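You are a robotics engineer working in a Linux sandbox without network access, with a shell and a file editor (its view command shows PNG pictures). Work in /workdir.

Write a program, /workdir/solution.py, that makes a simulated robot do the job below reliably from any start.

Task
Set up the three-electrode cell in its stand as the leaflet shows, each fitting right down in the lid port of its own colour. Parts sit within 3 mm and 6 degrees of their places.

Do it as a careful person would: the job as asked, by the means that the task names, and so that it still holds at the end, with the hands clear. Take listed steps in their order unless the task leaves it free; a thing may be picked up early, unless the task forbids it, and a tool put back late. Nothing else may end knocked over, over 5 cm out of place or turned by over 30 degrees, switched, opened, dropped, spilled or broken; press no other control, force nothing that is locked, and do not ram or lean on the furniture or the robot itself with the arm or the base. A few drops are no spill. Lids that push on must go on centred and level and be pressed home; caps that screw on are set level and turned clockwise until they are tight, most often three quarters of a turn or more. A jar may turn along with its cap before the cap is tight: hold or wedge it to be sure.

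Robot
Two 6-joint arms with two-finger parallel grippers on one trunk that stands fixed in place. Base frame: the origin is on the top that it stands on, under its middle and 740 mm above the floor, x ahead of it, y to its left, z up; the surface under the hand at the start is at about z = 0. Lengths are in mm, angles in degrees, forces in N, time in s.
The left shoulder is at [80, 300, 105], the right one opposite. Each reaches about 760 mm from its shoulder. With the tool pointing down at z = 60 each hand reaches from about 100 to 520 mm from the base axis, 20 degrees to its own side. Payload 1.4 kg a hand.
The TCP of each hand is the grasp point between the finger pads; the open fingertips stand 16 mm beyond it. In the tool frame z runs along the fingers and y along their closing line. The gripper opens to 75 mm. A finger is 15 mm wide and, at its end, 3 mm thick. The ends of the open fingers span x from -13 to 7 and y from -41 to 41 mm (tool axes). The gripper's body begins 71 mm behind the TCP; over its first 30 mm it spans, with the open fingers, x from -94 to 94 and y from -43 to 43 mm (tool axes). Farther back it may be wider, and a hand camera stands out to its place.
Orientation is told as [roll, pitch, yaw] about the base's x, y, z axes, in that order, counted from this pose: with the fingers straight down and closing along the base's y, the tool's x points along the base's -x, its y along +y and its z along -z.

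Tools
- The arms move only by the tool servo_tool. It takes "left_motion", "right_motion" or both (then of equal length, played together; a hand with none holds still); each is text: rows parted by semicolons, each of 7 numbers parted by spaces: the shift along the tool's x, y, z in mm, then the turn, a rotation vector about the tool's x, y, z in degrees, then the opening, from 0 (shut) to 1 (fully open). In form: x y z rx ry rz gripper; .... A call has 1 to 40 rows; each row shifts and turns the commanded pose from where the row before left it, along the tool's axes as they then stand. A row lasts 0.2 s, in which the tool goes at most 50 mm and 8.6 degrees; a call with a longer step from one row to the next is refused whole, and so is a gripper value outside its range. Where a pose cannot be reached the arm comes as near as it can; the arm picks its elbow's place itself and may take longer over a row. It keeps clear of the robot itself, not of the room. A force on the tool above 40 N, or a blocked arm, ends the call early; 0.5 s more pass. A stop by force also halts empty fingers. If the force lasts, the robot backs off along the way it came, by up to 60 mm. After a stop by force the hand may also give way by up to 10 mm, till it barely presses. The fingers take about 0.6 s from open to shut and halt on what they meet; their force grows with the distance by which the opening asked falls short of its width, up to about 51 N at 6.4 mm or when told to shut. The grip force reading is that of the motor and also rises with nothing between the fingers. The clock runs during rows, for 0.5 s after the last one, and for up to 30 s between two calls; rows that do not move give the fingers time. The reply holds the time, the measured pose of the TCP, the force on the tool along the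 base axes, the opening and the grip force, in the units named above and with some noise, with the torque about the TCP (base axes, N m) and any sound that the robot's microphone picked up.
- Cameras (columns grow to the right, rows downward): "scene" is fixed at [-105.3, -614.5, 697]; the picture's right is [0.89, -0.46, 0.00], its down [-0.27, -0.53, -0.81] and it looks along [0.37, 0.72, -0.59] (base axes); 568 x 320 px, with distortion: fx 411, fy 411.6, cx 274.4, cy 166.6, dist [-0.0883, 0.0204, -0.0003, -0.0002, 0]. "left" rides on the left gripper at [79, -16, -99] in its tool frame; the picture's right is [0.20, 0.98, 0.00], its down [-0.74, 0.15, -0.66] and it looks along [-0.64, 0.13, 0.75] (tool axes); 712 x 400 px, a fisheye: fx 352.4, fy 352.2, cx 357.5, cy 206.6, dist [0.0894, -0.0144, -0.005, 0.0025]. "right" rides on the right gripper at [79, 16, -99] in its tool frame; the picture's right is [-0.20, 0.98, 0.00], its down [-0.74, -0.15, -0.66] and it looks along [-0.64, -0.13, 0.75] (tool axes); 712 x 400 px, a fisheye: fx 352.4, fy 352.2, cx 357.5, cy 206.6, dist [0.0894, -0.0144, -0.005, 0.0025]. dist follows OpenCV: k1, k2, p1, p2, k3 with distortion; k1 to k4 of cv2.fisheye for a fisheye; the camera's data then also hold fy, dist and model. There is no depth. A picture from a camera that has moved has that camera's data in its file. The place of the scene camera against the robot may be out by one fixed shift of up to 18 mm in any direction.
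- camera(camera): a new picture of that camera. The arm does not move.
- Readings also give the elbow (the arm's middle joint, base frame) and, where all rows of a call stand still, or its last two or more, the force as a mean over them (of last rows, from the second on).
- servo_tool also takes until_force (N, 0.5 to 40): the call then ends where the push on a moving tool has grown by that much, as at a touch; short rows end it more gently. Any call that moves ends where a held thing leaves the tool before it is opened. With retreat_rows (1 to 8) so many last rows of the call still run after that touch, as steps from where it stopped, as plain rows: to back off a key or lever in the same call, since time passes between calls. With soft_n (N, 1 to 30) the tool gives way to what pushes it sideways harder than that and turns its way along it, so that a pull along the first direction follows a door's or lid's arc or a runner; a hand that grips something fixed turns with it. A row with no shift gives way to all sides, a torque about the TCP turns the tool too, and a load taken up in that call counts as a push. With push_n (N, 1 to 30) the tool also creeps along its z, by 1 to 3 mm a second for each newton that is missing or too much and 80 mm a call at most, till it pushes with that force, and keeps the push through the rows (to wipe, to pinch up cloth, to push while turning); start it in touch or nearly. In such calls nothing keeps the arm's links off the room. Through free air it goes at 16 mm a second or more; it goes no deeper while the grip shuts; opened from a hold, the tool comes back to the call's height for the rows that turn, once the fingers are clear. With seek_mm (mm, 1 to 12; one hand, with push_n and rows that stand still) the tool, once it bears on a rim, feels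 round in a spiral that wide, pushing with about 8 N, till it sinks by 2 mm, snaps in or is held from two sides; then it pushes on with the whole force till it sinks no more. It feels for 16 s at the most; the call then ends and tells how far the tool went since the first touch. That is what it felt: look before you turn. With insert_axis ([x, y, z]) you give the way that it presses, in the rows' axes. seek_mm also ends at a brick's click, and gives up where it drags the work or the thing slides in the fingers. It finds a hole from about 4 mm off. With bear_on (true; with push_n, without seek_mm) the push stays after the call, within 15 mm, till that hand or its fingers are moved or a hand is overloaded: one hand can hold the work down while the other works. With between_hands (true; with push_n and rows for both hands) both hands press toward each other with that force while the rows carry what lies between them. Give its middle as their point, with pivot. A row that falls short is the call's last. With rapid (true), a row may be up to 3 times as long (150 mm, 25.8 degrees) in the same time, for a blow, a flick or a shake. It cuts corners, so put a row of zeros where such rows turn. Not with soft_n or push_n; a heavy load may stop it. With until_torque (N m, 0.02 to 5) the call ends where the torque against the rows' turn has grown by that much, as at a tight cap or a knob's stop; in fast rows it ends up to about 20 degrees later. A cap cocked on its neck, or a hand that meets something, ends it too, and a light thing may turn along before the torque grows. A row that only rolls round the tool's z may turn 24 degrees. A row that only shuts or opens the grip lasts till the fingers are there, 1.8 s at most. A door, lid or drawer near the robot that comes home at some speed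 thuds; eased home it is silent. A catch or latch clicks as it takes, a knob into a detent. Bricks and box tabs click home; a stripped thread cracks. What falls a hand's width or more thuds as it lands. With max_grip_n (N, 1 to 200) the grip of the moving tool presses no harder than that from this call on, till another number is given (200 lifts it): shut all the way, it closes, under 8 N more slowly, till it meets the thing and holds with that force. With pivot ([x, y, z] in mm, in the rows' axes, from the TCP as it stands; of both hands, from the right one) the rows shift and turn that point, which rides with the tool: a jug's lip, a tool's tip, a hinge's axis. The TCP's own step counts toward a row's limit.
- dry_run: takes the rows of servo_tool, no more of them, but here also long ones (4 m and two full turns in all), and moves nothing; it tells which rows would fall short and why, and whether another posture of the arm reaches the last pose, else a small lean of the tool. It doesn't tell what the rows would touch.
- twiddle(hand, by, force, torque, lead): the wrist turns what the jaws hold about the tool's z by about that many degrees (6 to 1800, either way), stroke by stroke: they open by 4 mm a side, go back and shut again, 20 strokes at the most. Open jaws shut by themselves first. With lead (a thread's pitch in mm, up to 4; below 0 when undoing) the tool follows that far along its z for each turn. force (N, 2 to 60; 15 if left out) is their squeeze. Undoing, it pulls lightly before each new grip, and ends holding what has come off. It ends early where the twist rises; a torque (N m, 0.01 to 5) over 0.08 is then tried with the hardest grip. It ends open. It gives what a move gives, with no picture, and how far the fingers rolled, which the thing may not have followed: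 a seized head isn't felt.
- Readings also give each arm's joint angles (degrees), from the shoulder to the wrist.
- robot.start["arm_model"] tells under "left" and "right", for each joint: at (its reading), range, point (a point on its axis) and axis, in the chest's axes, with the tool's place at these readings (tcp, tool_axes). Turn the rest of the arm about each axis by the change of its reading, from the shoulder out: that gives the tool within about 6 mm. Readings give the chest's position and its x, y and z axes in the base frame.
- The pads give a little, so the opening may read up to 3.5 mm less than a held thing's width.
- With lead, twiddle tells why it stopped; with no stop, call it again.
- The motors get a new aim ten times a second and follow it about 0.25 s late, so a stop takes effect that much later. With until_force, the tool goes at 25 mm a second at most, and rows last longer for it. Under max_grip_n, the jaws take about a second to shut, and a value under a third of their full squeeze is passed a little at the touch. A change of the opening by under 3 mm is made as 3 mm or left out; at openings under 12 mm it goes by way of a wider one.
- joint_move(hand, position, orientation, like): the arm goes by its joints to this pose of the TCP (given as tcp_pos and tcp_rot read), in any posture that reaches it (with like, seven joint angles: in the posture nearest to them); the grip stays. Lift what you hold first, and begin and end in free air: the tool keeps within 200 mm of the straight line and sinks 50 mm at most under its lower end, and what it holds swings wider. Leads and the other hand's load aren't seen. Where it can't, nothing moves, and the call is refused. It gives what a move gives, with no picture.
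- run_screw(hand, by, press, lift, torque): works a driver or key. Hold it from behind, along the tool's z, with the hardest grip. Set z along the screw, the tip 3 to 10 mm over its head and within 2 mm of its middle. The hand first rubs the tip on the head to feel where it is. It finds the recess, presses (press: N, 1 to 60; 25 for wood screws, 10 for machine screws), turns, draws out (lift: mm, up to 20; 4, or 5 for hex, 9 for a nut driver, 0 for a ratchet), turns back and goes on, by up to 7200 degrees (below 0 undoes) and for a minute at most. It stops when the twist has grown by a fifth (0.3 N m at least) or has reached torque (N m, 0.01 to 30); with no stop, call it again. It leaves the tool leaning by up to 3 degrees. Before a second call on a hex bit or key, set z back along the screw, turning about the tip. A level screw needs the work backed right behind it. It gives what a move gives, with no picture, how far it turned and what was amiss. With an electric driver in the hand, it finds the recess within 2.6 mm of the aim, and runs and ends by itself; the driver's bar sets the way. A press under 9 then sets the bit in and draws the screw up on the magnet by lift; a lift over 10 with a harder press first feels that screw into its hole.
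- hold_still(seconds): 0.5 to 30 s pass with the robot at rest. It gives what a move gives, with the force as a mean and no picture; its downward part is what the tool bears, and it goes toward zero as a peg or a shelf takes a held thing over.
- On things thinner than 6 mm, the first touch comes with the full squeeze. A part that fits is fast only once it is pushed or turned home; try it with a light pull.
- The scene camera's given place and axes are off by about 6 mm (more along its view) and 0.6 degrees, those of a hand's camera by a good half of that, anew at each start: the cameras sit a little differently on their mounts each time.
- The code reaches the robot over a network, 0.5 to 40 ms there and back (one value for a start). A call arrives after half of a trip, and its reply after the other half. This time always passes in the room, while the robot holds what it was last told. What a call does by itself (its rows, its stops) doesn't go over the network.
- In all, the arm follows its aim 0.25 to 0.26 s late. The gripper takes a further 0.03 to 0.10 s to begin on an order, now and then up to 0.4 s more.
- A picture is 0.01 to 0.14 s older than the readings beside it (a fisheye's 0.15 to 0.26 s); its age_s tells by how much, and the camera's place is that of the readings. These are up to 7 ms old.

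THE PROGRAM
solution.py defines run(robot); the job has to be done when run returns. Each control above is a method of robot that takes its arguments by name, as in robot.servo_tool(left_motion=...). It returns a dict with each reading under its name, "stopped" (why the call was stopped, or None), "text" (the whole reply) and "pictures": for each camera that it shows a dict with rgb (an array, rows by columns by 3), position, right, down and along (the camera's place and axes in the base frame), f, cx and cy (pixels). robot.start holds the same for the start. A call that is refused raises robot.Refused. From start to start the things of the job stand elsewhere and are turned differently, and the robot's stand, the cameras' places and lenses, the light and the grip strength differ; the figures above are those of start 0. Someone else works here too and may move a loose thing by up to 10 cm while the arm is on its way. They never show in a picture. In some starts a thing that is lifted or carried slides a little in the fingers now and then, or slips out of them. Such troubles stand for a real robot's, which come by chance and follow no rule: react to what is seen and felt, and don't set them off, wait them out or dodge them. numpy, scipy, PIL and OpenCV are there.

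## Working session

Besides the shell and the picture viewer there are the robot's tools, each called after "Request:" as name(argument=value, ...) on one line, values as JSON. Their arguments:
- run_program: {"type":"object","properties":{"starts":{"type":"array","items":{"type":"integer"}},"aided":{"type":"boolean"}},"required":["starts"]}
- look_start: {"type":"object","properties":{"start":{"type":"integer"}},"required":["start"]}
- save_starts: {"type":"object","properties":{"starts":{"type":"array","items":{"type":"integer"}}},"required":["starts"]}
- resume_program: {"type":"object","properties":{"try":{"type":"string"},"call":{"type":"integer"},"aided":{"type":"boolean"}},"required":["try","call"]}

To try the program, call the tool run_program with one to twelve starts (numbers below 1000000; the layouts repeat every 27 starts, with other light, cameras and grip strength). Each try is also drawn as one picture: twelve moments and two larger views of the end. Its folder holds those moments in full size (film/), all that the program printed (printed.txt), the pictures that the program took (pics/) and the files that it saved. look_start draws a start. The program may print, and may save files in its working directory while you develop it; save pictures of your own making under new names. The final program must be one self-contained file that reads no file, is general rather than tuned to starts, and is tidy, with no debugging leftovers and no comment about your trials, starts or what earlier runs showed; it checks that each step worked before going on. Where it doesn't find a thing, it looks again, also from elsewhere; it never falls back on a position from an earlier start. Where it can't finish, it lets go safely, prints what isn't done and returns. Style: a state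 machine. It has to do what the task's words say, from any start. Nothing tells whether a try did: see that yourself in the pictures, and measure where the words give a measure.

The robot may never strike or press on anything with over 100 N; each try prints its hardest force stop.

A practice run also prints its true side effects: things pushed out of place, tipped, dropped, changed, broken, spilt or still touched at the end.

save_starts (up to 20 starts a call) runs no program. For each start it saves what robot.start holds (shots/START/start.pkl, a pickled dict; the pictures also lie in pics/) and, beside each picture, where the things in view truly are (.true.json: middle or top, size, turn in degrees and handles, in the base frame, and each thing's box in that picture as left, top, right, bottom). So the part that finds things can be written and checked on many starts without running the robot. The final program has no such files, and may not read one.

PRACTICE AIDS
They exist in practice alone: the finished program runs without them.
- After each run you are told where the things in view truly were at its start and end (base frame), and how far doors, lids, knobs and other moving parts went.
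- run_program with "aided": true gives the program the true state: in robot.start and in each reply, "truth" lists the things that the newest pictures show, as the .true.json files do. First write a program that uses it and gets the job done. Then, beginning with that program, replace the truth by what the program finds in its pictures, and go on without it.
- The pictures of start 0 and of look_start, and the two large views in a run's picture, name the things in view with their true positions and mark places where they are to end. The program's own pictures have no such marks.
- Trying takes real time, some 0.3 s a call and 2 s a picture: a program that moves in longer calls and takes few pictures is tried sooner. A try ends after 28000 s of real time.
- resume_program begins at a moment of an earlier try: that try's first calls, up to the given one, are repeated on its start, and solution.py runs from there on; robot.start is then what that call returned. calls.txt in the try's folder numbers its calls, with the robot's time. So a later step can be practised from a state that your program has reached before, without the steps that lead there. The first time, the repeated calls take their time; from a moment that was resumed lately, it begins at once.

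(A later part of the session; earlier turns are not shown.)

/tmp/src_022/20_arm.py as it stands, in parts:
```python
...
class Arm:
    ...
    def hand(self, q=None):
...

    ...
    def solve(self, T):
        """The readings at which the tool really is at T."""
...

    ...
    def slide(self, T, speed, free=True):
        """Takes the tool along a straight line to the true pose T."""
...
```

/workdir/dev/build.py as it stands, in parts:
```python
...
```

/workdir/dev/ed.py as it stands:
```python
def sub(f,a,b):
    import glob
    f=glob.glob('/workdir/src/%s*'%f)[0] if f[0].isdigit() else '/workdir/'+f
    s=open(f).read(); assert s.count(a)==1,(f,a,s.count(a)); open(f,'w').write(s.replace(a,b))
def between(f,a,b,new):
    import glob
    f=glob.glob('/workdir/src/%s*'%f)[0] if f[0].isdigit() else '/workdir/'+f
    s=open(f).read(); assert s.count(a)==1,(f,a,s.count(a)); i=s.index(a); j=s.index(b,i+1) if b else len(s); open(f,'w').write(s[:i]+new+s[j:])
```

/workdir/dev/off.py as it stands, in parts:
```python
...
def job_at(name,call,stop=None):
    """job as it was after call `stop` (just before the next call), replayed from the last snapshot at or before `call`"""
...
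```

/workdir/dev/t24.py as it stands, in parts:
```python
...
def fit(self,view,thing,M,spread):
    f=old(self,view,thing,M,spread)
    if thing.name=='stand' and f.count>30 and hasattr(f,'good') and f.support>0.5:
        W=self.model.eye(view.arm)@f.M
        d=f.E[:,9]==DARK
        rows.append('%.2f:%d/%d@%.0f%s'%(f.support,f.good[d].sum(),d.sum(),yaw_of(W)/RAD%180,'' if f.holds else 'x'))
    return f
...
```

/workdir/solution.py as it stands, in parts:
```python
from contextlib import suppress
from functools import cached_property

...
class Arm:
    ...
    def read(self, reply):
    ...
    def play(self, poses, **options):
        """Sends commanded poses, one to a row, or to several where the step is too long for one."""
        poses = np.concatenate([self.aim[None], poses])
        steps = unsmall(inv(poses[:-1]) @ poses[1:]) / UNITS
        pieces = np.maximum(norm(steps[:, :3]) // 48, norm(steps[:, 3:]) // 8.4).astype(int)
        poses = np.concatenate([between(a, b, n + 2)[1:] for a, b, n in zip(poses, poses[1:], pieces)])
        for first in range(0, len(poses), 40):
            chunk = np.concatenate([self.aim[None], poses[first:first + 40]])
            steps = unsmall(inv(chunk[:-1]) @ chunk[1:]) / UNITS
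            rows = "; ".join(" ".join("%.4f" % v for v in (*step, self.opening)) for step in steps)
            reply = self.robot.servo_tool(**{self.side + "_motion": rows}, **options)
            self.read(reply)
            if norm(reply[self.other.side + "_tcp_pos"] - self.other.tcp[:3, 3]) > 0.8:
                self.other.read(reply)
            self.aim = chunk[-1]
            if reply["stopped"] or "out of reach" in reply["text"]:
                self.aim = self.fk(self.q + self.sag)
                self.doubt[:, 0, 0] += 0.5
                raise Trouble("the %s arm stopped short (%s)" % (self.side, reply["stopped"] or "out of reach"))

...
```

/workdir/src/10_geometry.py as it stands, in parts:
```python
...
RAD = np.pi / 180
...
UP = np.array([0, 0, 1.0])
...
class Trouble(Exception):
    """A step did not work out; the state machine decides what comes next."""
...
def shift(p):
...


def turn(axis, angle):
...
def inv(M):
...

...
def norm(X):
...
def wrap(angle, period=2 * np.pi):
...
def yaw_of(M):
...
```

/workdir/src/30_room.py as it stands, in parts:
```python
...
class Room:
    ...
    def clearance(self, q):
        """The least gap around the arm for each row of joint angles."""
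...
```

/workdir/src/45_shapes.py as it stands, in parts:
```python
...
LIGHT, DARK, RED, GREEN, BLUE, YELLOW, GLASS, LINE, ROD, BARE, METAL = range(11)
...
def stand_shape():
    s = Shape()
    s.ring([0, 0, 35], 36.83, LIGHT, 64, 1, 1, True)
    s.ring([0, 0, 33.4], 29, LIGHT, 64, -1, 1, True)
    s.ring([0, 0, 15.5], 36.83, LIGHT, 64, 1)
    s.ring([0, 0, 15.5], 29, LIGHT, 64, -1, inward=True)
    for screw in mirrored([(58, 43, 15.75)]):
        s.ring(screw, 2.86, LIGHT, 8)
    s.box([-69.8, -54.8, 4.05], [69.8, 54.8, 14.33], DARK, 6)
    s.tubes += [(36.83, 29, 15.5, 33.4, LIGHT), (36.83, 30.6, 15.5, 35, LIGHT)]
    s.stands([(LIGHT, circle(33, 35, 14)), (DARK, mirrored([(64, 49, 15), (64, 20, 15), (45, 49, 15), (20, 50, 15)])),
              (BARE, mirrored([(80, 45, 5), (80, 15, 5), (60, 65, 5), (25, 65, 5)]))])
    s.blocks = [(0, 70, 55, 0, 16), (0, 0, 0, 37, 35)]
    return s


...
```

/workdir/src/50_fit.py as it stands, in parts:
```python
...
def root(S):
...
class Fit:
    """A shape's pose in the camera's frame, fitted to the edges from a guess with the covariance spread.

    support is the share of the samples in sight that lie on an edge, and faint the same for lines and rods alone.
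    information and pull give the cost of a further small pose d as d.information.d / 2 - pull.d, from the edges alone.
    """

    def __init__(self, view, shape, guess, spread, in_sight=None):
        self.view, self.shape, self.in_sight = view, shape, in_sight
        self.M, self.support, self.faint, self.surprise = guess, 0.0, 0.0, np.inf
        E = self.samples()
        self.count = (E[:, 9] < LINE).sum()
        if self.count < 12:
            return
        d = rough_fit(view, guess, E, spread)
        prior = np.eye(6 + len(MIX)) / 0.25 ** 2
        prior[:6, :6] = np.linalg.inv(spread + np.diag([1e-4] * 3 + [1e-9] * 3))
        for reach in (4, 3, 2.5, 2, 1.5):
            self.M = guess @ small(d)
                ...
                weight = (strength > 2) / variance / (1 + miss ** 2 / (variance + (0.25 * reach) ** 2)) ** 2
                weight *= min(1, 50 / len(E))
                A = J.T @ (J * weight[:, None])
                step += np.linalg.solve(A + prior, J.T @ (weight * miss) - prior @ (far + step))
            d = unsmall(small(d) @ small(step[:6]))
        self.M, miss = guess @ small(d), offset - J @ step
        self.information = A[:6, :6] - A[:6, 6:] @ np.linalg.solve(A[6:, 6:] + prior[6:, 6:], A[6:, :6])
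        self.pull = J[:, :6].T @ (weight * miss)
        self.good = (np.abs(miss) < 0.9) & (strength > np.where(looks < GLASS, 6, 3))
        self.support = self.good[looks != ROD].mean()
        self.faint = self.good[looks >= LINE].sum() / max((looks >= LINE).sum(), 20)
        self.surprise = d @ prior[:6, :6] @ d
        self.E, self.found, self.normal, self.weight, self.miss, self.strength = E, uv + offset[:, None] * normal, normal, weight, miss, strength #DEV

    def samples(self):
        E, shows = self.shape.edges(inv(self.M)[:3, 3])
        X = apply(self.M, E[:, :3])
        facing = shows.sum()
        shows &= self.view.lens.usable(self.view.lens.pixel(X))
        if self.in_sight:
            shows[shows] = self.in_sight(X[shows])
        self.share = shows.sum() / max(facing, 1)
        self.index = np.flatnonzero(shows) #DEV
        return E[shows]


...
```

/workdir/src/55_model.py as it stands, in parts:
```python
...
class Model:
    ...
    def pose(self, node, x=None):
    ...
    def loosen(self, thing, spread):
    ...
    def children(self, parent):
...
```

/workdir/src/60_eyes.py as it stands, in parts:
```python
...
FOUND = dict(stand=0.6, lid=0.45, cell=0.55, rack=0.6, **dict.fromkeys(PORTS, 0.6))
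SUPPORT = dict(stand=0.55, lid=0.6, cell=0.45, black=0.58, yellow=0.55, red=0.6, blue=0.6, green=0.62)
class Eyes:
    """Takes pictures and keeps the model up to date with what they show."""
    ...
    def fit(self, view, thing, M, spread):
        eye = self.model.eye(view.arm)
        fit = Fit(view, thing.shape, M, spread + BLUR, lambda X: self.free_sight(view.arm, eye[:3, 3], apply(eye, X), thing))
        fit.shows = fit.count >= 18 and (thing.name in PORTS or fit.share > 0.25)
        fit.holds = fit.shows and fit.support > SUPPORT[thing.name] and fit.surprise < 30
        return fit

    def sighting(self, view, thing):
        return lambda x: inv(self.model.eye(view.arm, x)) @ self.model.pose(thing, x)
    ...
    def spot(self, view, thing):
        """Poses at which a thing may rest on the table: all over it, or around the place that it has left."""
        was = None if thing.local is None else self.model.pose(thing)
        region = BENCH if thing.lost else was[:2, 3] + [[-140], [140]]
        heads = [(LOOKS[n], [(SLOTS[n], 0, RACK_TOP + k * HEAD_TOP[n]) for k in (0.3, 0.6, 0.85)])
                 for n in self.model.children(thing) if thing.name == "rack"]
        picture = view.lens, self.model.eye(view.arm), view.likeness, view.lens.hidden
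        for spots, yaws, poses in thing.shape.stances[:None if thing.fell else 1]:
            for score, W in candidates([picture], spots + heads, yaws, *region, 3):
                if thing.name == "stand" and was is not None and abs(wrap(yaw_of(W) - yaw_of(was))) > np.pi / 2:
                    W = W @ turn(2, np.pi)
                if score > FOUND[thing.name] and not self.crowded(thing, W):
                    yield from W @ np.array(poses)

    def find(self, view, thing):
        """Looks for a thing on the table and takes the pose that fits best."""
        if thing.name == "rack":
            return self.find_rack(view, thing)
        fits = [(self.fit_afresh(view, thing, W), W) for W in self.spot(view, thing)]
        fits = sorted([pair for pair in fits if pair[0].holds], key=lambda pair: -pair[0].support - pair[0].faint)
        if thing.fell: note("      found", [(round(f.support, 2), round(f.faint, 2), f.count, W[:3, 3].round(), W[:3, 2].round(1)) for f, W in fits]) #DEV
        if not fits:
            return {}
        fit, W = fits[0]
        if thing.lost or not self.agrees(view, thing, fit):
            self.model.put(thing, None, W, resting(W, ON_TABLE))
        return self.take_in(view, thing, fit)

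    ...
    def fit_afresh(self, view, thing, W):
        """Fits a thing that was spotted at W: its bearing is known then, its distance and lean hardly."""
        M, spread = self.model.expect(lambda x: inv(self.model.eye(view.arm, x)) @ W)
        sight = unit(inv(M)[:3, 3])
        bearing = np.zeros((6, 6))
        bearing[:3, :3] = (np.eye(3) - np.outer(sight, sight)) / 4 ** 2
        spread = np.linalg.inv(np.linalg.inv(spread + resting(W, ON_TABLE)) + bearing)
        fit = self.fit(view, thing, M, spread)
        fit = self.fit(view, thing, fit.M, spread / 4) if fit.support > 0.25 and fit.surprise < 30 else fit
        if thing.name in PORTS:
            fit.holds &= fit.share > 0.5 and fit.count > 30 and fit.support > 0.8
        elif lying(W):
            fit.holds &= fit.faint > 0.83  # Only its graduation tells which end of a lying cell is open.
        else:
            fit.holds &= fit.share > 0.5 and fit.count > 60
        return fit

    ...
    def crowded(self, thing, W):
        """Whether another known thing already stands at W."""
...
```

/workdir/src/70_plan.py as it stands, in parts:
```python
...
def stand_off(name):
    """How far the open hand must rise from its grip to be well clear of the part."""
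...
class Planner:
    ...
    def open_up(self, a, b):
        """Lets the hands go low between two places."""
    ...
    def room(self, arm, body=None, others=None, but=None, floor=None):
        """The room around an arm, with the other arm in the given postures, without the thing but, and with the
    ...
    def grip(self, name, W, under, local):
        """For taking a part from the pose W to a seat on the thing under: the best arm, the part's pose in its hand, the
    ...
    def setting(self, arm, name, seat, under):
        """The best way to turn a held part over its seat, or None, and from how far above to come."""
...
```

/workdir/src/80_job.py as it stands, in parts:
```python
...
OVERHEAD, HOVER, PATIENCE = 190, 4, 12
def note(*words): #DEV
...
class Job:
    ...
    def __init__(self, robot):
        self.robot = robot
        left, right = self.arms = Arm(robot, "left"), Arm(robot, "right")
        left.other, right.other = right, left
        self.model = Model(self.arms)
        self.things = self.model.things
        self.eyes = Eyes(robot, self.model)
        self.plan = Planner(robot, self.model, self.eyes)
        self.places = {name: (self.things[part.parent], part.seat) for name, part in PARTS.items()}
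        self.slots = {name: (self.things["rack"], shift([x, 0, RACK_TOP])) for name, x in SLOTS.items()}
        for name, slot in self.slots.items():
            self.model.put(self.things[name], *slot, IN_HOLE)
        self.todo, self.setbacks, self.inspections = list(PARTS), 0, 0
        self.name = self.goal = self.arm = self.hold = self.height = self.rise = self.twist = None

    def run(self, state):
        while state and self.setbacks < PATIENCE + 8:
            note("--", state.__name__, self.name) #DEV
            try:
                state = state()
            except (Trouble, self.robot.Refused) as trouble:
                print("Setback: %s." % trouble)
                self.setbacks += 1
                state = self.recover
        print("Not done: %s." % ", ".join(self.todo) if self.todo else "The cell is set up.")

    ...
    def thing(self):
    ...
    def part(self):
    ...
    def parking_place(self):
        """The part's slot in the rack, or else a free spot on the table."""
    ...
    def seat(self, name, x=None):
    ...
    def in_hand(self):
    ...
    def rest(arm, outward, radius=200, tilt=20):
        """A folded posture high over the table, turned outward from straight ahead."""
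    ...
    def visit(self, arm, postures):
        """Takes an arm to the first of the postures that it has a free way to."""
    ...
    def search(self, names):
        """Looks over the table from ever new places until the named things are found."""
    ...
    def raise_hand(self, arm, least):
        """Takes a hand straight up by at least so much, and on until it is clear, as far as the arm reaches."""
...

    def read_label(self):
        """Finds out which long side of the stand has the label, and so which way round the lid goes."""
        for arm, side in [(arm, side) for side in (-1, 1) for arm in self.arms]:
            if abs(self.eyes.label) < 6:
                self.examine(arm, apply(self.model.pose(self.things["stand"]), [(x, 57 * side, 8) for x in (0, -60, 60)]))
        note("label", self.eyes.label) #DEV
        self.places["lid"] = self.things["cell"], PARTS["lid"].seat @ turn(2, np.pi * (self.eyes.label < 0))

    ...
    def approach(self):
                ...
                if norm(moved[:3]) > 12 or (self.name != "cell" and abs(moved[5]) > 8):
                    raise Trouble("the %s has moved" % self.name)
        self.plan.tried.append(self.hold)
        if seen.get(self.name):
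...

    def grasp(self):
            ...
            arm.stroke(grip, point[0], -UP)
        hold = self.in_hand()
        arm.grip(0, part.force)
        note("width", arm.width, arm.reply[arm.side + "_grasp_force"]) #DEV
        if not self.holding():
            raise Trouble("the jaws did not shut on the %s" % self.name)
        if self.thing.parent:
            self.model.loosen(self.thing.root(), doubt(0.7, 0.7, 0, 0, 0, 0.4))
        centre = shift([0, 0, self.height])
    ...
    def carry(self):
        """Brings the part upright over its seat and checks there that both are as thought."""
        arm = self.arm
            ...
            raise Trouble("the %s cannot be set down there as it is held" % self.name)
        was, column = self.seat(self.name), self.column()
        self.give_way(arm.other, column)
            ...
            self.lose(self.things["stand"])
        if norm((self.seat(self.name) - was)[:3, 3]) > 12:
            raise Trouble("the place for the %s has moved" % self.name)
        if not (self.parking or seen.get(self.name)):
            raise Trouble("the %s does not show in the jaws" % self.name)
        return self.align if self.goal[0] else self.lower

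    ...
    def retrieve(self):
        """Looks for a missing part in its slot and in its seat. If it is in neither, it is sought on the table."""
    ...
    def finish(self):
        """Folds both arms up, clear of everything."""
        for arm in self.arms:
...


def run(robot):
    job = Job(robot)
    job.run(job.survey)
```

```bash
cd /workdir/dev; cat > t26.py <<'EOF'
from off import *
old=Eyes.look
def look(self,arm):
    s=old(self,arm); m=self.model
    sys.stdout.write('%s lid %s stand %s handR %s\n'%(arm.side,m.pose(m.things['lid'])[:3,3].round(1),m.pose(m.things['stand'])[:3,3].round(1),m.arms[1].hand()[:3,3].round(1))); return s
import sys
Eyes.look=look
j,r=job_at('024_start2009',79,102)
EOF
python3 t26.py | cut -c1-150
```

```text
-- approach black
right lid [ 373.4 -218.    75.2] stand [ 373.6 -217.9   -0. ] handR [ 269.2 -498.2  188.5]
right lid [ 373.8 -217.8   75.2] stand [ 374.  -217.7   -0. ] handR [ 267.3 -499.4  140.4]
-- grasp black
grip miss [ 2.1 -1.7  0.6]
grip miss [-0.1 -2.6 -0.1]
grip miss [ 0.6 -1.5 -0.5]
grip miss [ 0.8 -0.   0.7]
width 11.2 37.5
-- lift black
92       truth [265.0, -504.0, 140.0] -100.0 0 inhand [ 1.1 -0.8 23.3]
-- carry black
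93       truth [377.0, -240.0, 138.0] 16.0 2 inhand [ 7.4 -3.3 21.1]
94       truth [377.0, -240.0, 138.0] 16.0 2 inhand [ 7.9 -4.2 21.6]
right lid [ 373.8 -217.8   75.2] stand [ 374.  -217.7   -0. ] handR [ 376.5 -236.5  161.2]
95       truth [378.0, -240.0, 138.0] 17.0 2 inhand [ 7.5 -3.9 22.1]
96       truth [378.0, -240.0, 138.0] 17.0 2 inhand [ 7.3 -4.1 22. ]
left lid [ 373.4 -217.6   75.2] stand [ 373.5 -217.4   -0. ] handR [ 376.5 -236.9  161.3]
Setback: the place for the black has moved.
-- recover black
97       truth [378.0, -240.0, 154.0] 17.0 2 inhand [ 7.3 -3.  21.9]
-- carry black
98       truth [388.0, -216.0, 135.0] 22.0 3 inhand [ 7.7 -1.1 22.6]
99       truth [388.0, -216.0, 135.0] 22.0 3 inhand [ 7.7 -1.3 22.6]
right lid [ 373.2 -218.6   75.3] stand [ 373.1 -218.2   -0. ] handR [ 388.1 -213.8  158.6]
100       truth [388.0, -216.0, 136.0] 22.0 3 inhand [ 7.  -2.3 21.6]
101       truth [388.0, -216.0, 136.0] 22.0 3 inhand [ 7.  -2.3 21.5]
left lid [ 373.3 -218.8   75.2] stand [ 373.3 -218.4   -0. ] handR [ 388.1 -213.9  158.7]
-- align black
102       truth [386.0, -216.0, 119.0] 39.0 2 inhand [ 8.8 -1.5 21.7]
```

```bash
cd /workdir; grep -l "passed its limit" runs/*/printed.txt; cat > /tmp/e.py <<'EOF'
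import sys; sys.path.insert(0,'/workdir/dev')
from ed import *
# plate backing
sub('50','''    support is the share of the samples in sight that lie on an edge, and faint the same for lines and rods alone.
    information and pull give the cost of a further small pose d as d.information.d / 2 - pull.d, from the edges alone.
''','''    good tells which of the samples in sight lie on an edge, and support is their share. information and pull give the
    cost of a further small pose d as d.information.d / 2 - pull.d, from the edges alone.
''')
sub('50','''        self.M, self.support, self.faint, self.surprise = guess, 0.0, 0.0, np.inf
''','''        self.M, self.support, self.surprise = guess, 0.0, np.inf
        self.looks = self.good = np.zeros(0, bool)
''')
sub('50','''        self.good = (np.abs(miss) < 0.9) & (strength > np.where(looks < GLASS, 6, 3))
''','''        self.looks, self.good = looks, (np.abs(miss) < 0.9) & (strength > np.where(looks < GLASS, 6, 3))
''')
sub('50','''        self.faint = self.good[looks >= LINE].sum() / max((looks >= LINE).sum(), 20)
''','')
sub('50','''    def samples(self):
''','''    def backing(self, *looks, otherwise=0):
        """The support among the samples of some looks; if there are few of them, the missing ones count as otherwise."""
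        good = self.good[np.isin(self.looks, looks)]
        return np.r_[good, np.full(max(20 - len(good), 0), otherwise)].mean()

    def samples(self):
''')
sub('60','''        fit.holds = fit.shows and fit.support > SUPPORT[thing.name] and fit.surprise < 30
''','''        fit.holds = fit.shows and fit.support > SUPPORT[thing.name] and fit.surprise < 30
        if thing.name == "stand":
            fit.holds &= fit.backing(DARK, otherwise=1) > 0.25  # Its ring fits at any turn; only its plate tells.
''')
sub('60','''key=lambda pair: -pair[0].support - pair[0].faint)''','''key=lambda pair: -pair[0].support - pair[0].backing(LINE, ROD))''')
sub('60','''round(f.faint, 2)''','''round(f.backing(LINE, ROD), 2)''')
sub('60','''            fit.holds &= fit.faint > 0.83  # Only''','''            fit.holds &= fit.backing(LINE) > 0.83  # Only''')
sub('60','''            fit.holds &= fit.share > 0.5 and fit.count > 60
''','''            fit.holds &= fit.share > 0.5 and fit.count > 60 and (thing.name != "stand" or fit.backing(DARK) > 0.45)
''')
sub('60','''                if thing.name == "stand" and was is not None and abs(wrap(yaw_of(W) - yaw_of(was))) > np.pi / 2:
                    W = W @ turn(2, np.pi)
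                if score > FOUND[thing.name] and not self.crowded(thing, W):
                    yield from W @ np.array(poses)
''','''                for pose in W @ np.array(poses) if score > FOUND[thing.name] and not self.crowded(thing, W) else ():
                    about = thing.name == "stand" and was is not None and abs(wrap(yaw_of(pose) - yaw_of(was))) > np.pi / 2
                    yield pose @ turn(2, np.pi * about)
''')
sub('45','''(60, 65, 5), (25, 65, 5)]))])
''','''(60, 65, 5), (25, 65, 5)]))],
             poses=turn(2, np.arange(0, 180, 36) * RAD))
''')
EOF
python3 /tmp/e.py; cd dev; grep -n "hasattr(f,'good')" *.py | head; sed -i "s/hasattr(f,'good')/hasattr(f,'E')/g" *.py; time python3 t24.py 7 018_start1010 024_start2009 021_start1006 021_start2001
```

```text
runs/023_start2005/printed.txt
off.py:35:            if hasattr(f,'good'): draw(v,f.M,f.E,f.good,s,im)
t23.py:9:        d=f.E[:,9]==DARK if hasattr(f,'good') else None
t24.py:7:    if thing.name=='stand' and f.count>30 and hasattr(f,'good') and f.support>0.5:
018_start1010 true [97.0] est 97 0.68:10/52@22x 0.68:10/52@21x 0.58:12/71@61x 0.59:11/71@60x 0.93:62/72@94 0.93:62/72@94 0.62:5/50@116x 0.63:8/50@111x 0.57:3/72@167x 0.57:3/72@167x 0.93:65/76@100 0.97:49/53@97 0.98:71/74@97 0.96:45/47@97 0.92:37/46@97
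024_start2009 true [97.0] est 97 0.67:9/52@23x 0.68:9/52@23x 0.58:7/72@71x 0.94:64/72@95 0.93:64/72@95 0.93:64/73@95 0.56:7/73@129x 0.56:7/73@129x 0.57:5/72@169x 0.57:5/72@169x 0.94:66/76@100 0.94:38/49@96 0.97:72/74@97 0.97:46/47@97 0.96:61/63@97
021_start1006 true [152.0] est 152 0.83:44/73@147 0.82:44/73@147 0.60:6/53@4x 0.61:7/53@4x 0.63:9/71@40x 0.63:9/71@40x 0.63:12/72@42x 0.63:8/71@40x 0.59:11/76@121x 0.64:15/76@124x 0.99:37/37@151 0.96:32/35@152 0.89:25/36@152
021_start2001 true [163.0] est 163 0.98:46/46@160 0.98:46/46@160 0.70:3/28@15x 0.64:2/40@12x 0.64:3/47@54x 0.64:3/47@54x 0.65:3/47@87x 0.65:3/47@87x 0.60:3/46@126x 0.59:3/46@126x 0.62:44/69@160 0.82:32/51@163 0.87:47/50@163 0.83:47/49@163
real	0m33.462s
user	0m40.681s
sys	0m0.849s
```

```bash
cd /workdir; cat > /tmp/e.py <<'EOF'
import sys; sys.path.insert(0,'/workdir/dev')
from ed import *
sub('80','''        self.name = self.goal = self.arm = self.hold = self.height = self.rise = self.twist = None
''','''        self.name = self.origin = self.goal = self.arm = self.hold = self.height = self.rise = self.twist = None
''')
sub('80','''        while state and self.setbacks < PATIENCE + 8:
            note("--", state.__name__, self.name) #DEV
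            try:
                state = state()
            except (Trouble, self.robot.Refused) as trouble:
''','''        while state:
            note("--", state.__name__, self.name) #DEV
            try:
                state = state() if self.setbacks < PATIENCE + 8 else self.finish()
            except self.mishaps as trouble:
''')
sub('80','''        self.robot = robot
        left, right''','''        self.mishaps = Trouble, ValueError, robot.Refused
        left, right''')
sub('80','''                    raise Trouble("the %s has moved" % self.name)
''','''                    self.setbacks += 1
                    return self.choose
''')
sub('80','''        hold = self.in_hand()
        arm.grip(0, part.force)
''','''        hold, under = self.in_hand(), self.thing.parent
        self.origin = under, inv(self.model.pose(under)) @ self.model.pose(self.thing)
        arm.grip(0, part.force)
''')
sub('80','''        if self.thing.parent:
            self.model.loosen(self.thing.root()''','''        if under:
            self.model.loosen(self.thing.root()''')
between('80','''        """Brings the part upright over its seat and checks''','''        was, column =''','''        """Brings the part over its seat and checks there that both are as thought. If it cannot be set down there as it
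        is held, it goes to a parking place or back to where it came from."""
        arm = self.arm
        if not self.parking:
            self.search(["stand"])
        for self.goal in self.goal, self.parking_place(), self.origin:
            self.plan.open_up(self.model.pose(self.thing)[:3, 3], self.seat(self.name)[:3, 3])
            self.twist, self.rise = self.plan.setting(arm, self.name, self.seat(self.name), self.goal[0])
            if self.twist is not None:
                break
            self.setbacks += 1
        else:
            self.sink_hand(arm)
            return self.retrieve
''')
sub('80','''        if norm((self.seat(self.name) - was)[:3, 3]) > 12:
            raise Trouble("the place for the %s has moved" % self.name)
''','''        if norm((self.seat(self.name) - was)[:3, 3]) > 12:
            self.setbacks += 1
            return self.carry
''')
sub('80','''    def read_label(self):
''','''    def sink_hand(self, arm):
        """Takes a hand straight down until it or its load is about to touch something."""
        poses = shift(np.outer(np.arange(0, 300, 3), -UP)) @ arm.hand()
        free = self.plan.room(arm).clearance(arm.solve(poses)) > 0
        arm.slide(poses[max(np.argmin(free) - 1, 0)], 30, free=False)

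    def read_label(self):
''')
between('80','''        """Folds both arms up, clear of everything."""''','''\n\ndef run(robot)''','''        """Puts down what is still held and folds both arms up, clear of everything."""
        for arm in self.arms:
            if self.model.children(arm):
                with suppress(*self.mishaps):
                    self.sink_hand(arm)
                with suppress(*self.mishaps):
                    arm.grip(self.part.openings[0])
                    self.thing.lost = True
                    self.raise_hand(arm, stand_off(self.name))
            with suppress(*self.mishaps):
                self.visit(arm, [self.rest(arm, side * RAD) for side in (25, 0, 50)])
''')
EOF
python3 /tmp/e.py; grep -n "self.robot" src/80_job.py; grep -n "job.robot\|j.robot" dev/*.py | head; tail -30 src/80_job.py
```

```text
            self.raise_hand(arm, 25)
        for self.goal in filter(None, (self.slots.get(self.name), self.places[self.name])):
            for watcher in arm, arm.other:
                self.set_down()
                seen = self.examine(watcher, apply(self.seat(self.name), circle(8, self.part.grips[0][0], 4))).get(self.name)
                if seen:
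                    return self.choose if self.parking else self.check
                if seen is False:
                    break
        self.model.put(thing, None, below, NUDGED)
        thing.fell = True
        self.lose(thing)

    def finish(self):
        """Puts down what is still held and folds both arms up, clear of everything."""
        for arm in self.arms:
            if self.model.children(arm):
                with suppress(*self.mishaps):
                    self.sink_hand(arm)
                with suppress(*self.mishaps):
                    arm.grip(self.part.openings[0])
                    self.thing.lost = True
                    self.raise_hand(arm, stand_off(self.name))
            with suppress(*self.mishaps):
                self.visit(arm, [self.rest(arm, side * RAD) for side in (25, 0, 50)])


def run(robot):
    job = Job(robot)
    job.run(job.survey)
```

```bash
cd /workdir; cat > /tmp/e.py <<'EOF'
import sys; sys.path.insert(0,'/workdir/dev')
from ed import *
sub('80','''        self.mishaps = Trouble, ValueError, robot.Refused
''','')
s=open('/workdir/src/80_job.py').read().replace('*self.mishaps','Trouble, ValueError').replace('self.mishaps','(Trouble, ValueError)'); open('/workdir/src/80_job.py','w').write(s)
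sub('20','''            reply = self.robot.servo_tool(**{self.side + "_motion": rows}, **options)
''','''            try:
                reply = self.robot.servo_tool(**{self.side + "_motion": rows}, **options)
            except self.robot.Refused as refusal:
                raise Trouble("a move of the %s arm was refused (%s)" % (self.side, refusal))
''')
sub('10','''from contextlib import suppress
''','''"""Sets up the three-electrode cell: the glass cell into its stand, the lid onto the cell with its black port towards
the stand's label, then the stopper, the gas tube and the three electrodes, each into the port of its own colour.

The arms' readings are too rough for the fits, so everything goes by the hand cameras. Edge models of the things are
fitted to each picture, and one Kalman filter keeps their poses together with the errors of both arms. One arm carries a
part while the other one watches it from the side. Job is the state machine; for each part it runs through

    choose, approach, grasp, lift, carry, align, enter, lower, release, check

after one survey, and it ends with inspect and finish. A step that fails leads to recover or retrieve.
Lengths are in mm and poses are 4 x 4 matrices; angles are in radians unless degrees are named.
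"""
from contextlib import suppress
''')
EOF
python3 /tmp/e.py; python3 dev/build.py; grep -n "^DROPS\|^RESUME" solution.py; python3 -c "import solution"; python3 -m pyflakes solution.py 2>&1 | head
```

```text
2061:RESUME = None
2062:DROPS = None
python3.13: No module named pyflakes
```

Request:
run_program(starts=[2009,2011,2012,2013,2014,2015,2016,2017])

```text
start 2009: the program ran to its end; ended at 814 s after 329 calls; force stops 0; side effects: none; picture: runs/025_start2009/film.png
truly, at the start (base frame, mm): cell stand middle [371.0, -222.0, 18.0], turned 97.0 degrees; glass cell middle [224.0, -214.0, 35.0], turned -133.0 degrees; cell lid middle [197.0, -14.0, 10.0], turned -136.0 degrees; port stopper middle [263.0, -505.0, 77.0], turned -100.0 degrees; gas tube middle [250.0, -584.0, 66.0], turned -100.0 degrees; counter electrode middle [277.0, -427.0, 73.0], turned -100.0 degrees; reference electrode middle [256.0, -545.0, 80.0], turned -100.0 degrees; working electrode middle [270.0, -466.0, 87.0], turned -100.0 degrees; electrode holder middle [263.0, -505.0, 39.0], turned -100.0 degrees; box of nitrile gloves middle [660.0, 200.0, 33.0], turned -86.0 degrees
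truly, at the end (base frame, mm): cell stand middle [371.0, -222.0, 18.0], turned 97.0 degrees; glass cell middle [371.0, -222.0, 50.0], turned -139.0 degrees; cell lid middle [371.0, -222.0, 85.0], turned 95.0 degrees; port stopper middle [388.0, -220.0, 94.0], turned 22.0 degrees; gas tube middle [353.0, -223.0, 83.0], turned 20.0 degrees; counter electrode middle [373.0, -240.0, 90.0], turned -53.0 degrees; reference electrode middle [369.0, -204.0, 97.0], turned -36.0 degrees; working electrode middle [371.0, -222.0, 104.0], turned -37.0 degrees; electrode holder middle [263.0, -505.0, 39.0], turned -100.0 degrees; leaflet middle [613.0, -222.0, 133.0], turned -98.0 degrees
   TEXT 15 ["right hand out of reach, approached as far as the arm can: row 10 (row 10: the arm would meet the robot's body; short by 6.0 mm and 1.0 degrees)"]
Setback: the right arm stopped short (out of reach).
   STOP 25 stopped in row 7 (right hand): the held thing left the tool; the commanded pose is now the measured one
   TEXT 25 ['stopped in row 7 (right hand): the held thing left the tool; the commanded pose is now the measured one']
Setback: the right arm stopped short (stopped in row 7 (right hand): the held thing left the tool; the commanded pose is now the measured one).
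Setback: the cell is not where it was.
   STOP 81 stopped in row 9 (right hand): the held thing left the tool; the commanded pose is now the measured one
   TEXT 81 ['stopped in row 9 (right hand): the held thing left the tool; the commanded pose is now the measured one']
Setback: the right arm stopped short (stopped in row 9 (right hand): the held thing left the tool; the commanded pose is now the measured one).
Setback: the lid is not where it was.
The cell is set up.
todo [] calls 329 pics 98 real 1293 cpu 121 MB 649 {'ser': 987, 'cam': 175}

start 2011: the program ran to its end; ended at 640 s after 288 calls; force stops 0; side effects: none; picture: runs/025_start2011/film.png
truly, at the start (base frame, mm): cell stand middle [134.0, 118.0, 18.0], turned 85.0 degrees; glass cell middle [261.0, 232.0, 35.0], turned 68.0 degrees; cell lid middle [353.0, 397.0, 10.0], turned -122.0 degrees; port stopper middle [257.0, -119.0, 77.0], turned -111.0 degrees; gas tube middle [229.0, -194.0, 66.0], turned -111.0 degrees; counter electrode middle [286.0, -45.0, 73.0], turned -111.0 degrees; reference electrode middle [243.0, -157.0, 80.0], turned -111.0 degrees; working electrode middle [272.0, -82.0, 87.0], turned -111.0 degrees; electrode holder middle [257.0, -119.0, 39.0], turned -111.0 degrees; leaflet middle [580.0, 96.0, 133.0], turned -108.0 degrees; cap middle [660.0, -360.0, 129.0], turned -80.0 degrees; lab bottle middle [660.0, -360.0, 68.0], turned -80.0 degrees; conical flask middle [660.0, -480.0, 73.0], turned -90.0 degrees; box of nitrile gloves middle [660.0, 600.0, 33.0], turned -86.0 degrees
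truly, at the end (base frame, mm): cell stand middle [134.0, 118.0, 18.0], turned 85.0 degrees; glass cell middle [135.0, 118.0, 50.0], turned 22.0 degrees; cell lid middle [135.0, 118.0, 85.0], turned 85.0 degrees; port stopper middle [152.0, 116.0, 94.0], turned -88.0 degrees; gas tube middle [117.0, 119.0, 83.0], turned -85.0 degrees; counter electrode middle [133.0, 100.0, 90.0], turned -92.0 degrees; reference electrode middle [137.0, 135.0, 97.0], turned -67.0 degrees; working electrode middle [134.0, 117.0, 104.0], turned -75.0 degrees; electrode holder middle [257.0, -119.0, 39.0], turned -111.0 degrees; cap middle [660.0, -360.0, 129.0], turned -80.0 degrees; leaflet middle [580.0, 96.0, 133.0], turned -108.0 degrees
Setback: the black did not go in.
Setback: the yellow did not go in.
Setback: the green did not go in.
The cell is set up.
todo [] calls 288 pics 106 real 1157 cpu 108 MB 628 {'ser': 840, 'cam': 201}

start 2012: the simulator could not run this start; take another

start 2013: the program ran to its end; ended at 557 s after 240 calls; force stops 0; side effects: none; picture: runs/025_start2013/film.png
truly, at the start (base frame, mm): cell stand middle [201.0, 155.0, 18.0], turned 81.0 degrees; glass cell middle [296.0, 309.0, 35.0], turned 119.0 degrees; cell lid middle [273.0, 414.0, 10.0], turned 169.0 degrees; gas tube middle [192.0, -193.0, 66.0], turned -77.0 degrees; counter electrode middle [155.0, -38.0, 73.0], turned -77.0 degrees; reference electrode middle [183.0, -154.0, 80.0], turned -77.0 degrees; working electrode middle [164.0, -77.0, 87.0], turned -77.0 degrees; leaflet middle [520.0, 207.0, 133.0], turned -84.0 degrees; cap middle [610.0, -310.0, 129.0], turned -80.0 degrees; lab bottle middle [610.0, -310.0, 68.0], turned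 -80.0 degrees; conical flask middle [610.0, -430.0, 73.0], turned -90.0 degrees; electrode holder middle [174.0, -115.0, 39.0], turned -77.0 degrees; box of nitrile gloves middle [610.0, 650.0, 33.0], turned -86.0 degrees
truly, at the end (base frame, mm): cell stand middle [201.0, 155.0, 18.0], turned 81.0 degrees; glass cell middle [201.0, 156.0, 50.0], turned 78.0 degrees; cell lid middle [202.0, 156.0, 85.0], turned 83.0 degrees; port stopper middle [219.0, 154.0, 94.0], turned -46.0 degrees; gas tube middle [185.0, 159.0, 83.0], turned -80.0 degrees; counter electrode middle [200.0, 139.0, 90.0], turned -55.0 degrees; reference electrode middle [204.0, 173.0, 97.0], turned -40.0 degrees; working electrode middle [202.0, 157.0, 104.0], turned -91.0 degrees; electrode holder middle [174.0, -115.0, 39.0], turned -77.0 degrees; leaflet middle [520.0, 207.0, 133.0], turned -84.0 degrees; cap middle [610.0, -310.0, 129.0], turned -80.0 degrees; conical flask middle [610.0, -430.0, 73.0], turned -90.0 degrees; lab bottle middle [610.0, -310.0, 68.0], turned -80.0 degrees
The cell is set up.
todo [] calls 240 pics 88 real 1009 cpu 96 MB 651 {'ser': 739, 'cam': 166}

start 2014: the program ran to its end; ended at 532 s after 232 calls; force stops 0; side effects: none; picture: runs/025_start2014/film.png
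truly, at the start (base frame, mm): cell stand middle [250.0, -317.0, 18.0], turned -114.0 degrees; glass cell middle [339.0, -178.0, 35.0], turned -12.0 degrees; cell lid middle [355.0, -17.0, 10.0], turned -53.0 degrees; reference electrode middle [199.0, -583.0, 80.0], turned -104.0 degrees; working electrode middle [219.0, -506.0, 87.0], turned -104.0 degrees; leaflet middle [541.0, -189.0, 133.0], turned -89.0 degrees; box of nitrile gloves middle [660.0, 200.0, 33.0], turned -86.0 degrees; electrode holder middle [209.0, -545.0, 39.0], turned -104.0 degrees
truly, at the end (base frame, mm): cell stand middle [250.0, -317.0, 18.0], turned -114.0 degrees; glass cell middle [251.0, -318.0, 50.0], turned -54.0 degrees; cell lid middle [250.0, -319.0, 85.0], turned -115.0 degrees; port stopper middle [234.0, -311.0, 94.0], turned 2.0 degrees; gas tube middle [266.0, -326.0, 83.0], turned 1.0 degrees; counter electrode middle [257.0, -303.0, 90.0], turned -43.0 degrees; reference electrode middle [243.0, -335.0, 97.0], turned -50.0 degrees; working electrode middle [250.0, -319.0, 104.0], turned -46.0 degrees; electrode holder middle [209.0, -545.0, 39.0], turned -104.0 degrees; leaflet middle [541.0, -189.0, 133.0], turned -89.0 degrees
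Setback: the yellow did not go in.
The cell is set up.
todo [] calls 232 pics 88 real 988 cpu 101 MB 665 {'ser': 708, 'cam': 169}

start 2015: the program ran to its end; ended at 564 s after 237 calls; force stops 0; side effects: none; picture: runs/025_start2015/film.png
truly, at the start (base frame, mm): cell stand middle [225.0, -234.0, 18.0], turned -57.0 degrees; glass cell middle [202.0, -50.0, 35.0], turned -111.0 degrees; cell lid middle [313.0, -67.0, 10.0], turned -12.0 degrees; port stopper middle [291.0, -459.0, 77.0], turned -90.0 degrees; gas tube middle [291.0, -539.0, 66.0], turned -90.0 degrees; counter electrode middle [292.0, -379.0, 73.0], turned -90.0 degrees; reference electrode middle [291.0, -499.0, 80.0], turned -90.0 degrees; working electrode middle [291.0, -419.0, 87.0], turned -83.0 degrees; electrode holder middle [291.0, -459.0, 39.0], turned -90.0 degrees; box of nitrile gloves middle [610.0, 250.0, 33.0], turned -86.0 degrees; leaflet middle [467.0, -371.0, 133.0], turned -92.0 degrees
truly, at the end (base frame, mm): cell stand middle [225.0, -234.0, 18.0], turned -57.0 degrees; glass cell middle [226.0, -235.0, 50.0], turned -171.0 degrees; cell lid middle [226.0, -235.0, 85.0], turned -56.0 degrees; port stopper middle [212.0, -245.0, 94.0], turned 16.0 degrees; gas tube middle [241.0, -225.0, 83.0], turned 29.0 degrees; counter electrode middle [217.0, -220.0, 90.0], turned -19.0 degrees; reference electrode middle [236.0, -249.0, 97.0], turned -28.0 degrees; working electrode middle [226.0, -235.0, 104.0], turned -33.0 degrees; electrode holder middle [291.0, -459.0, 39.0], turned -90.0 degrees; leaflet middle [467.0, -371.0, 133.0], turned -92.0 degrees; box of nitrile gloves middle [610.0, 250.0, 33.0], turned -86.0 degrees
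The cell is set up.
todo [] calls 237 pics 87 real 1015 cpu 104 MB 676 {'ser': 731, 'cam': 166}

start 2016: the program ran to its end; ended at 550 s after 232 calls; force stops 0; side effects: none; picture: runs/025_start2016/film.png
truly, at the start (base frame, mm): cell stand middle [234.0, -291.0, 18.0], turned 174.0 degrees; glass cell middle [341.0, -166.0, 35.0], turned -8.0 degrees; cell lid middle [229.0, -108.0, 10.0], turned 123.0 degrees; gas tube middle [223.0, -613.0, 66.0], turned -111.0 degrees; counter electrode middle [280.0, -464.0, 73.0], turned -111.0 degrees; reference electrode middle [237.0, -576.0, 80.0], turned -111.0 degrees; leaflet middle [569.0, -203.0, 133.0], turned -72.0 degrees; box of nitrile gloves middle [660.0, 200.0, 33.0], turned -86.0 degrees; electrode holder middle [251.0, -538.0, 39.0], turned -111.0 degrees
truly, at the end (base frame, mm): cell stand middle [234.0, -291.0, 18.0], turned 174.0 degrees; glass cell middle [234.0, -291.0, 50.0], turned -59.0 degrees; cell lid middle [233.0, -291.0, 85.0], turned 174.0 degrees; port stopper middle [236.0, -274.0, 94.0], turned 13.0 degrees; gas tube middle [231.0, -309.0, 83.0], turned 1.0 degrees; counter electrode middle [251.0, -293.0, 90.0], turned -17.0 degrees; reference electrode middle [216.0, -289.0, 97.0], turned -51.0 degrees; working electrode middle [233.0, -291.0, 104.0], turned -74.0 degrees; electrode holder middle [251.0, -538.0, 39.0], turned -111.0 degrees; leaflet middle [569.0, -203.0, 133.0], turned -72.0 degrees
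The cell is set up.
todo [] calls 232 pics 81 real 985 cpu 97 MB 677 {'ser': 713, 'cam': 162}

start 2017: the program ran to its end; ended at 602 s after 262 calls; force stops 0; side effects: none; picture: runs/025_start2017/film.png
truly, at the start (base frame, mm): cell stand middle [281.0, -223.0, 18.0], turned 19.0 degrees; glass cell middle [277.0, -79.0, 35.0], turned -11.0 degrees; cell lid middle [419.0, -3.0, 10.0], turned -120.0 degrees; port stopper middle [299.0, -462.0, 77.0], turned -64.0 degrees; counter electrode middle [264.0, -390.0, 73.0], turned -64.0 degrees; reference electrode middle [316.0, -498.0, 80.0], turned -64.0 degrees; working electrode middle [281.0, -426.0, 87.0], turned -64.0 degrees; electrode holder middle [299.0, -462.0, 39.0], turned -64.0 degrees; box of nitrile gloves middle [660.0, 300.0, 33.0], turned -86.0 degrees
truly, at the end (base frame, mm): cell stand middle [281.0, -223.0, 18.0], turned 19.0 degrees; glass cell middle [281.0, -223.0, 50.0], turned -41.0 degrees; cell lid middle [281.0, -224.0, 85.0], turned 21.0 degrees; port stopper middle [288.0, -240.0, 94.0], turned 26.0 degrees; gas tube middle [275.0, -208.0, 83.0], turned 34.0 degrees; counter electrode middle [265.0, -230.0, 90.0], turned 4.0 degrees; reference electrode middle [298.0, -218.0, 97.0], turned -27.0 degrees; working electrode middle [282.0, -224.0, 104.0], turned -14.0 degrees; electrode holder middle [299.0, -462.0, 39.0], turned -64.0 degrees; leaflet middle [543.0, -291.0, 133.0], turned -92.0 degrees
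Setback: the yellow did not go in.
Setback: the yellow did not go in.
Setback: the yellow did not go in.
The cell is set up.
todo [] calls 262 pics 105 real 1062 cpu 100 MB 638 {'ser': 765, 'cam': 189}
```

```bash
cd /workdir; sed -n '8,125p' runs/025_start2009/notes.txt | grep -v '  fit' | cut -c1-140; sed -n '22,27p' runs/025_start2009/calls.txt | cut -c1-200
```

```text
10 -- approach cell
12    look r sta+ gre+ red+ rac+
14    look r sta+ lid+ gre+ red+ rac+ cel+
14 -- grasp cell
15    TEXT 15 ["right hand out of reach, approached as far as the arm can: row 10 (row 10: the arm would meet the robot's body; short by 6.0
15 Setback: the right arm stopped short (out of reach).
15 -- recover cell
17 -- choose cell
17 right tilt 20 rise 62
17 -- approach cell
19    look r sta+ gre+ blu+ red+ bla+ rac+
21    look r sta+ gre+ red+ bla+ rac+ cel+
21 -- grasp cell
22 grip miss [ 0.3 -1.4 -1.3]
23 width 56.4 22.2
23 -- lift cell
24 -- carry cell
25    STOP 25 stopped in row 7 (right hand): the held thing left the tool; the commanded pose is now the measured one
25    TEXT 25 ['stopped in row 7 (right hand): the held thing left the tool; the commanded pose is now the measured one']
25 Setback: the right arm stopped short (stopped in row 7 (right hand): the held thing left the tool; the commanded pose is now the measured
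25 -- recover cell
25 -- retrieve cell
29    look r sta+ cel-
29 Setback: the cell is not where it was.
29 -- recover cell
31 -- choose cell
33       found []
33    look r sta+
35       found [(np.float64(0.85), np.float64(0.77), np.int64(232), array([ 264., -227.,    0.]), array([0., 0., 1.]))]
35    look r sta+ gre+ blu+ red+ bla+ yel+ rac+ cel+
35 right tilt 20 rise 62
35 -- approach cell
37       found []
37    look r sta+ lid+
39       found [(np.float64(0.76), np.float64(0.94), np.int64(192), array([ 268., -222.,    0.]), array([0., 0., 1.]))]
39    look r sta+ lid+ cel+
39 -- grasp cell
40 grip miss [ 0.3 -4.1  0.2]
42 grip miss [ 0.2 -1.4 -0. ]
43 width 56.4 21.8
43 -- lift cell
44 -- carry cell
46    look r sta+ cel+
48    look l sta+ lid+ cel+
48 -- align cell
50    look l sta+ lid+ cel+
51    look r sta+ cel+
51 offset [-4.2  -1.8  23.79] [0.11 0.14 0.15] lean 0.3
53    stroke [-1.59 -0.33 24.19] lean 0.2
55    stroke [-0.93 -1.28 22.72] lean 0.2
57    stroke [-1.95 -0.65 23.97] lean 0.1
58    look l sta+ lid+ cel+
58 offset [-2.76 -0.94 23.42] [0.2  0.26 0.23] lean 0.1
60    stroke [-0.31 -0.14 23.17] lean 0.2
61    look l sta+ lid+ cel+
61 offset [-0.61  0.01 23.04] [0.22 0.31 0.27] lean 0.2
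61 -- enter cell
63 entered [-0.84  0.02 11.74] [ 1.3 -0.3 -1.2]
64    look l sta+ lid+ cel+
64 seen [-0.57  0.73 10.14] lean 0.2
64 -- lower cell
65 down [0.43 0.63 0.49] [ 3.   0.4 -0.2]
66    look l sta+ lid+ cel+
66 seen [1.34 1.05 0.61] lean 0.1 lid -53.6 [-228.1 -146.5]
66 -- release cell
68 -- check cell
69    look r sta+ cel+
70    look l sta+ lid+ cel+
70 sits cell [0.82 0.1  0.35] lean 0.2 lid -53.6 [-228.1 -146.5]
70 -- choose cell
70 label -53.93962061485779
70 right tilt 20 rise 44
70 -- approach lid
73    look r 
75    look r lid+
75 -- grasp lid
76 grip miss [ 1.7 -1.9  0.4]
78 grip miss [ 2.2  0.3 -0.1]
79 width 58.0 32.1
79 -- lift lid
80 -- carry lid
81    STOP 81 stopped in row 9 (right hand): the held thing left the tool; the commanded pose is now the measured one
81    TEXT 81 ['stopped in row 9 (right hand): the held thing left the tool; the commanded pose is now the measured one']
81 Setback: the right arm stopped short (stopped in row 9 (right hand): the held thing left the tool; the commanded pose is now the measured
81 -- recover lid
81 -- retrieve lid
85    look r sta+ lid- cel+
85 Setback: the lid is not where it was.
85 -- recover lid
87 -- choose lid
89       found [(np.float64(0.98), np.float64(0.0), np.int64(225), array([306., -44.,   0.]), array([0., 0., 1.]))]
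89    look r lid+ gre+ red+ rac+
89 label -53.93962061485779
89 right tilt 20 rise 44
89 -- approach lid
91       found []
91    look r 
93       found [(np.float64(1.0), np.float64(0.0), np.int64(226), array([308., -44.,   0.]), array([0., 0., 1.]))]
93    look r lid+
93 -- grasp lid
94 grip miss [ 1.4 -4.   1.3]
96 grip miss [-0.6 -2.8 -0.7]
98 grip miss [ 0.2 -2.4  0.1]
100 grip miss [-0.4 -1.2 -0.3]
101 width 58.3 30.6
101 -- lift lid
102 -- carry lid
104    look r lid+ gre+ blu+ red+ yel+ rac+ cel+
22 55.7 s servo_tool
23 58.8 s servo_tool
24 62.4 s servo_tool
25 64.8 s servo_tool
26 66.6 s servo_tool
27 69.2 s servo_tool
```

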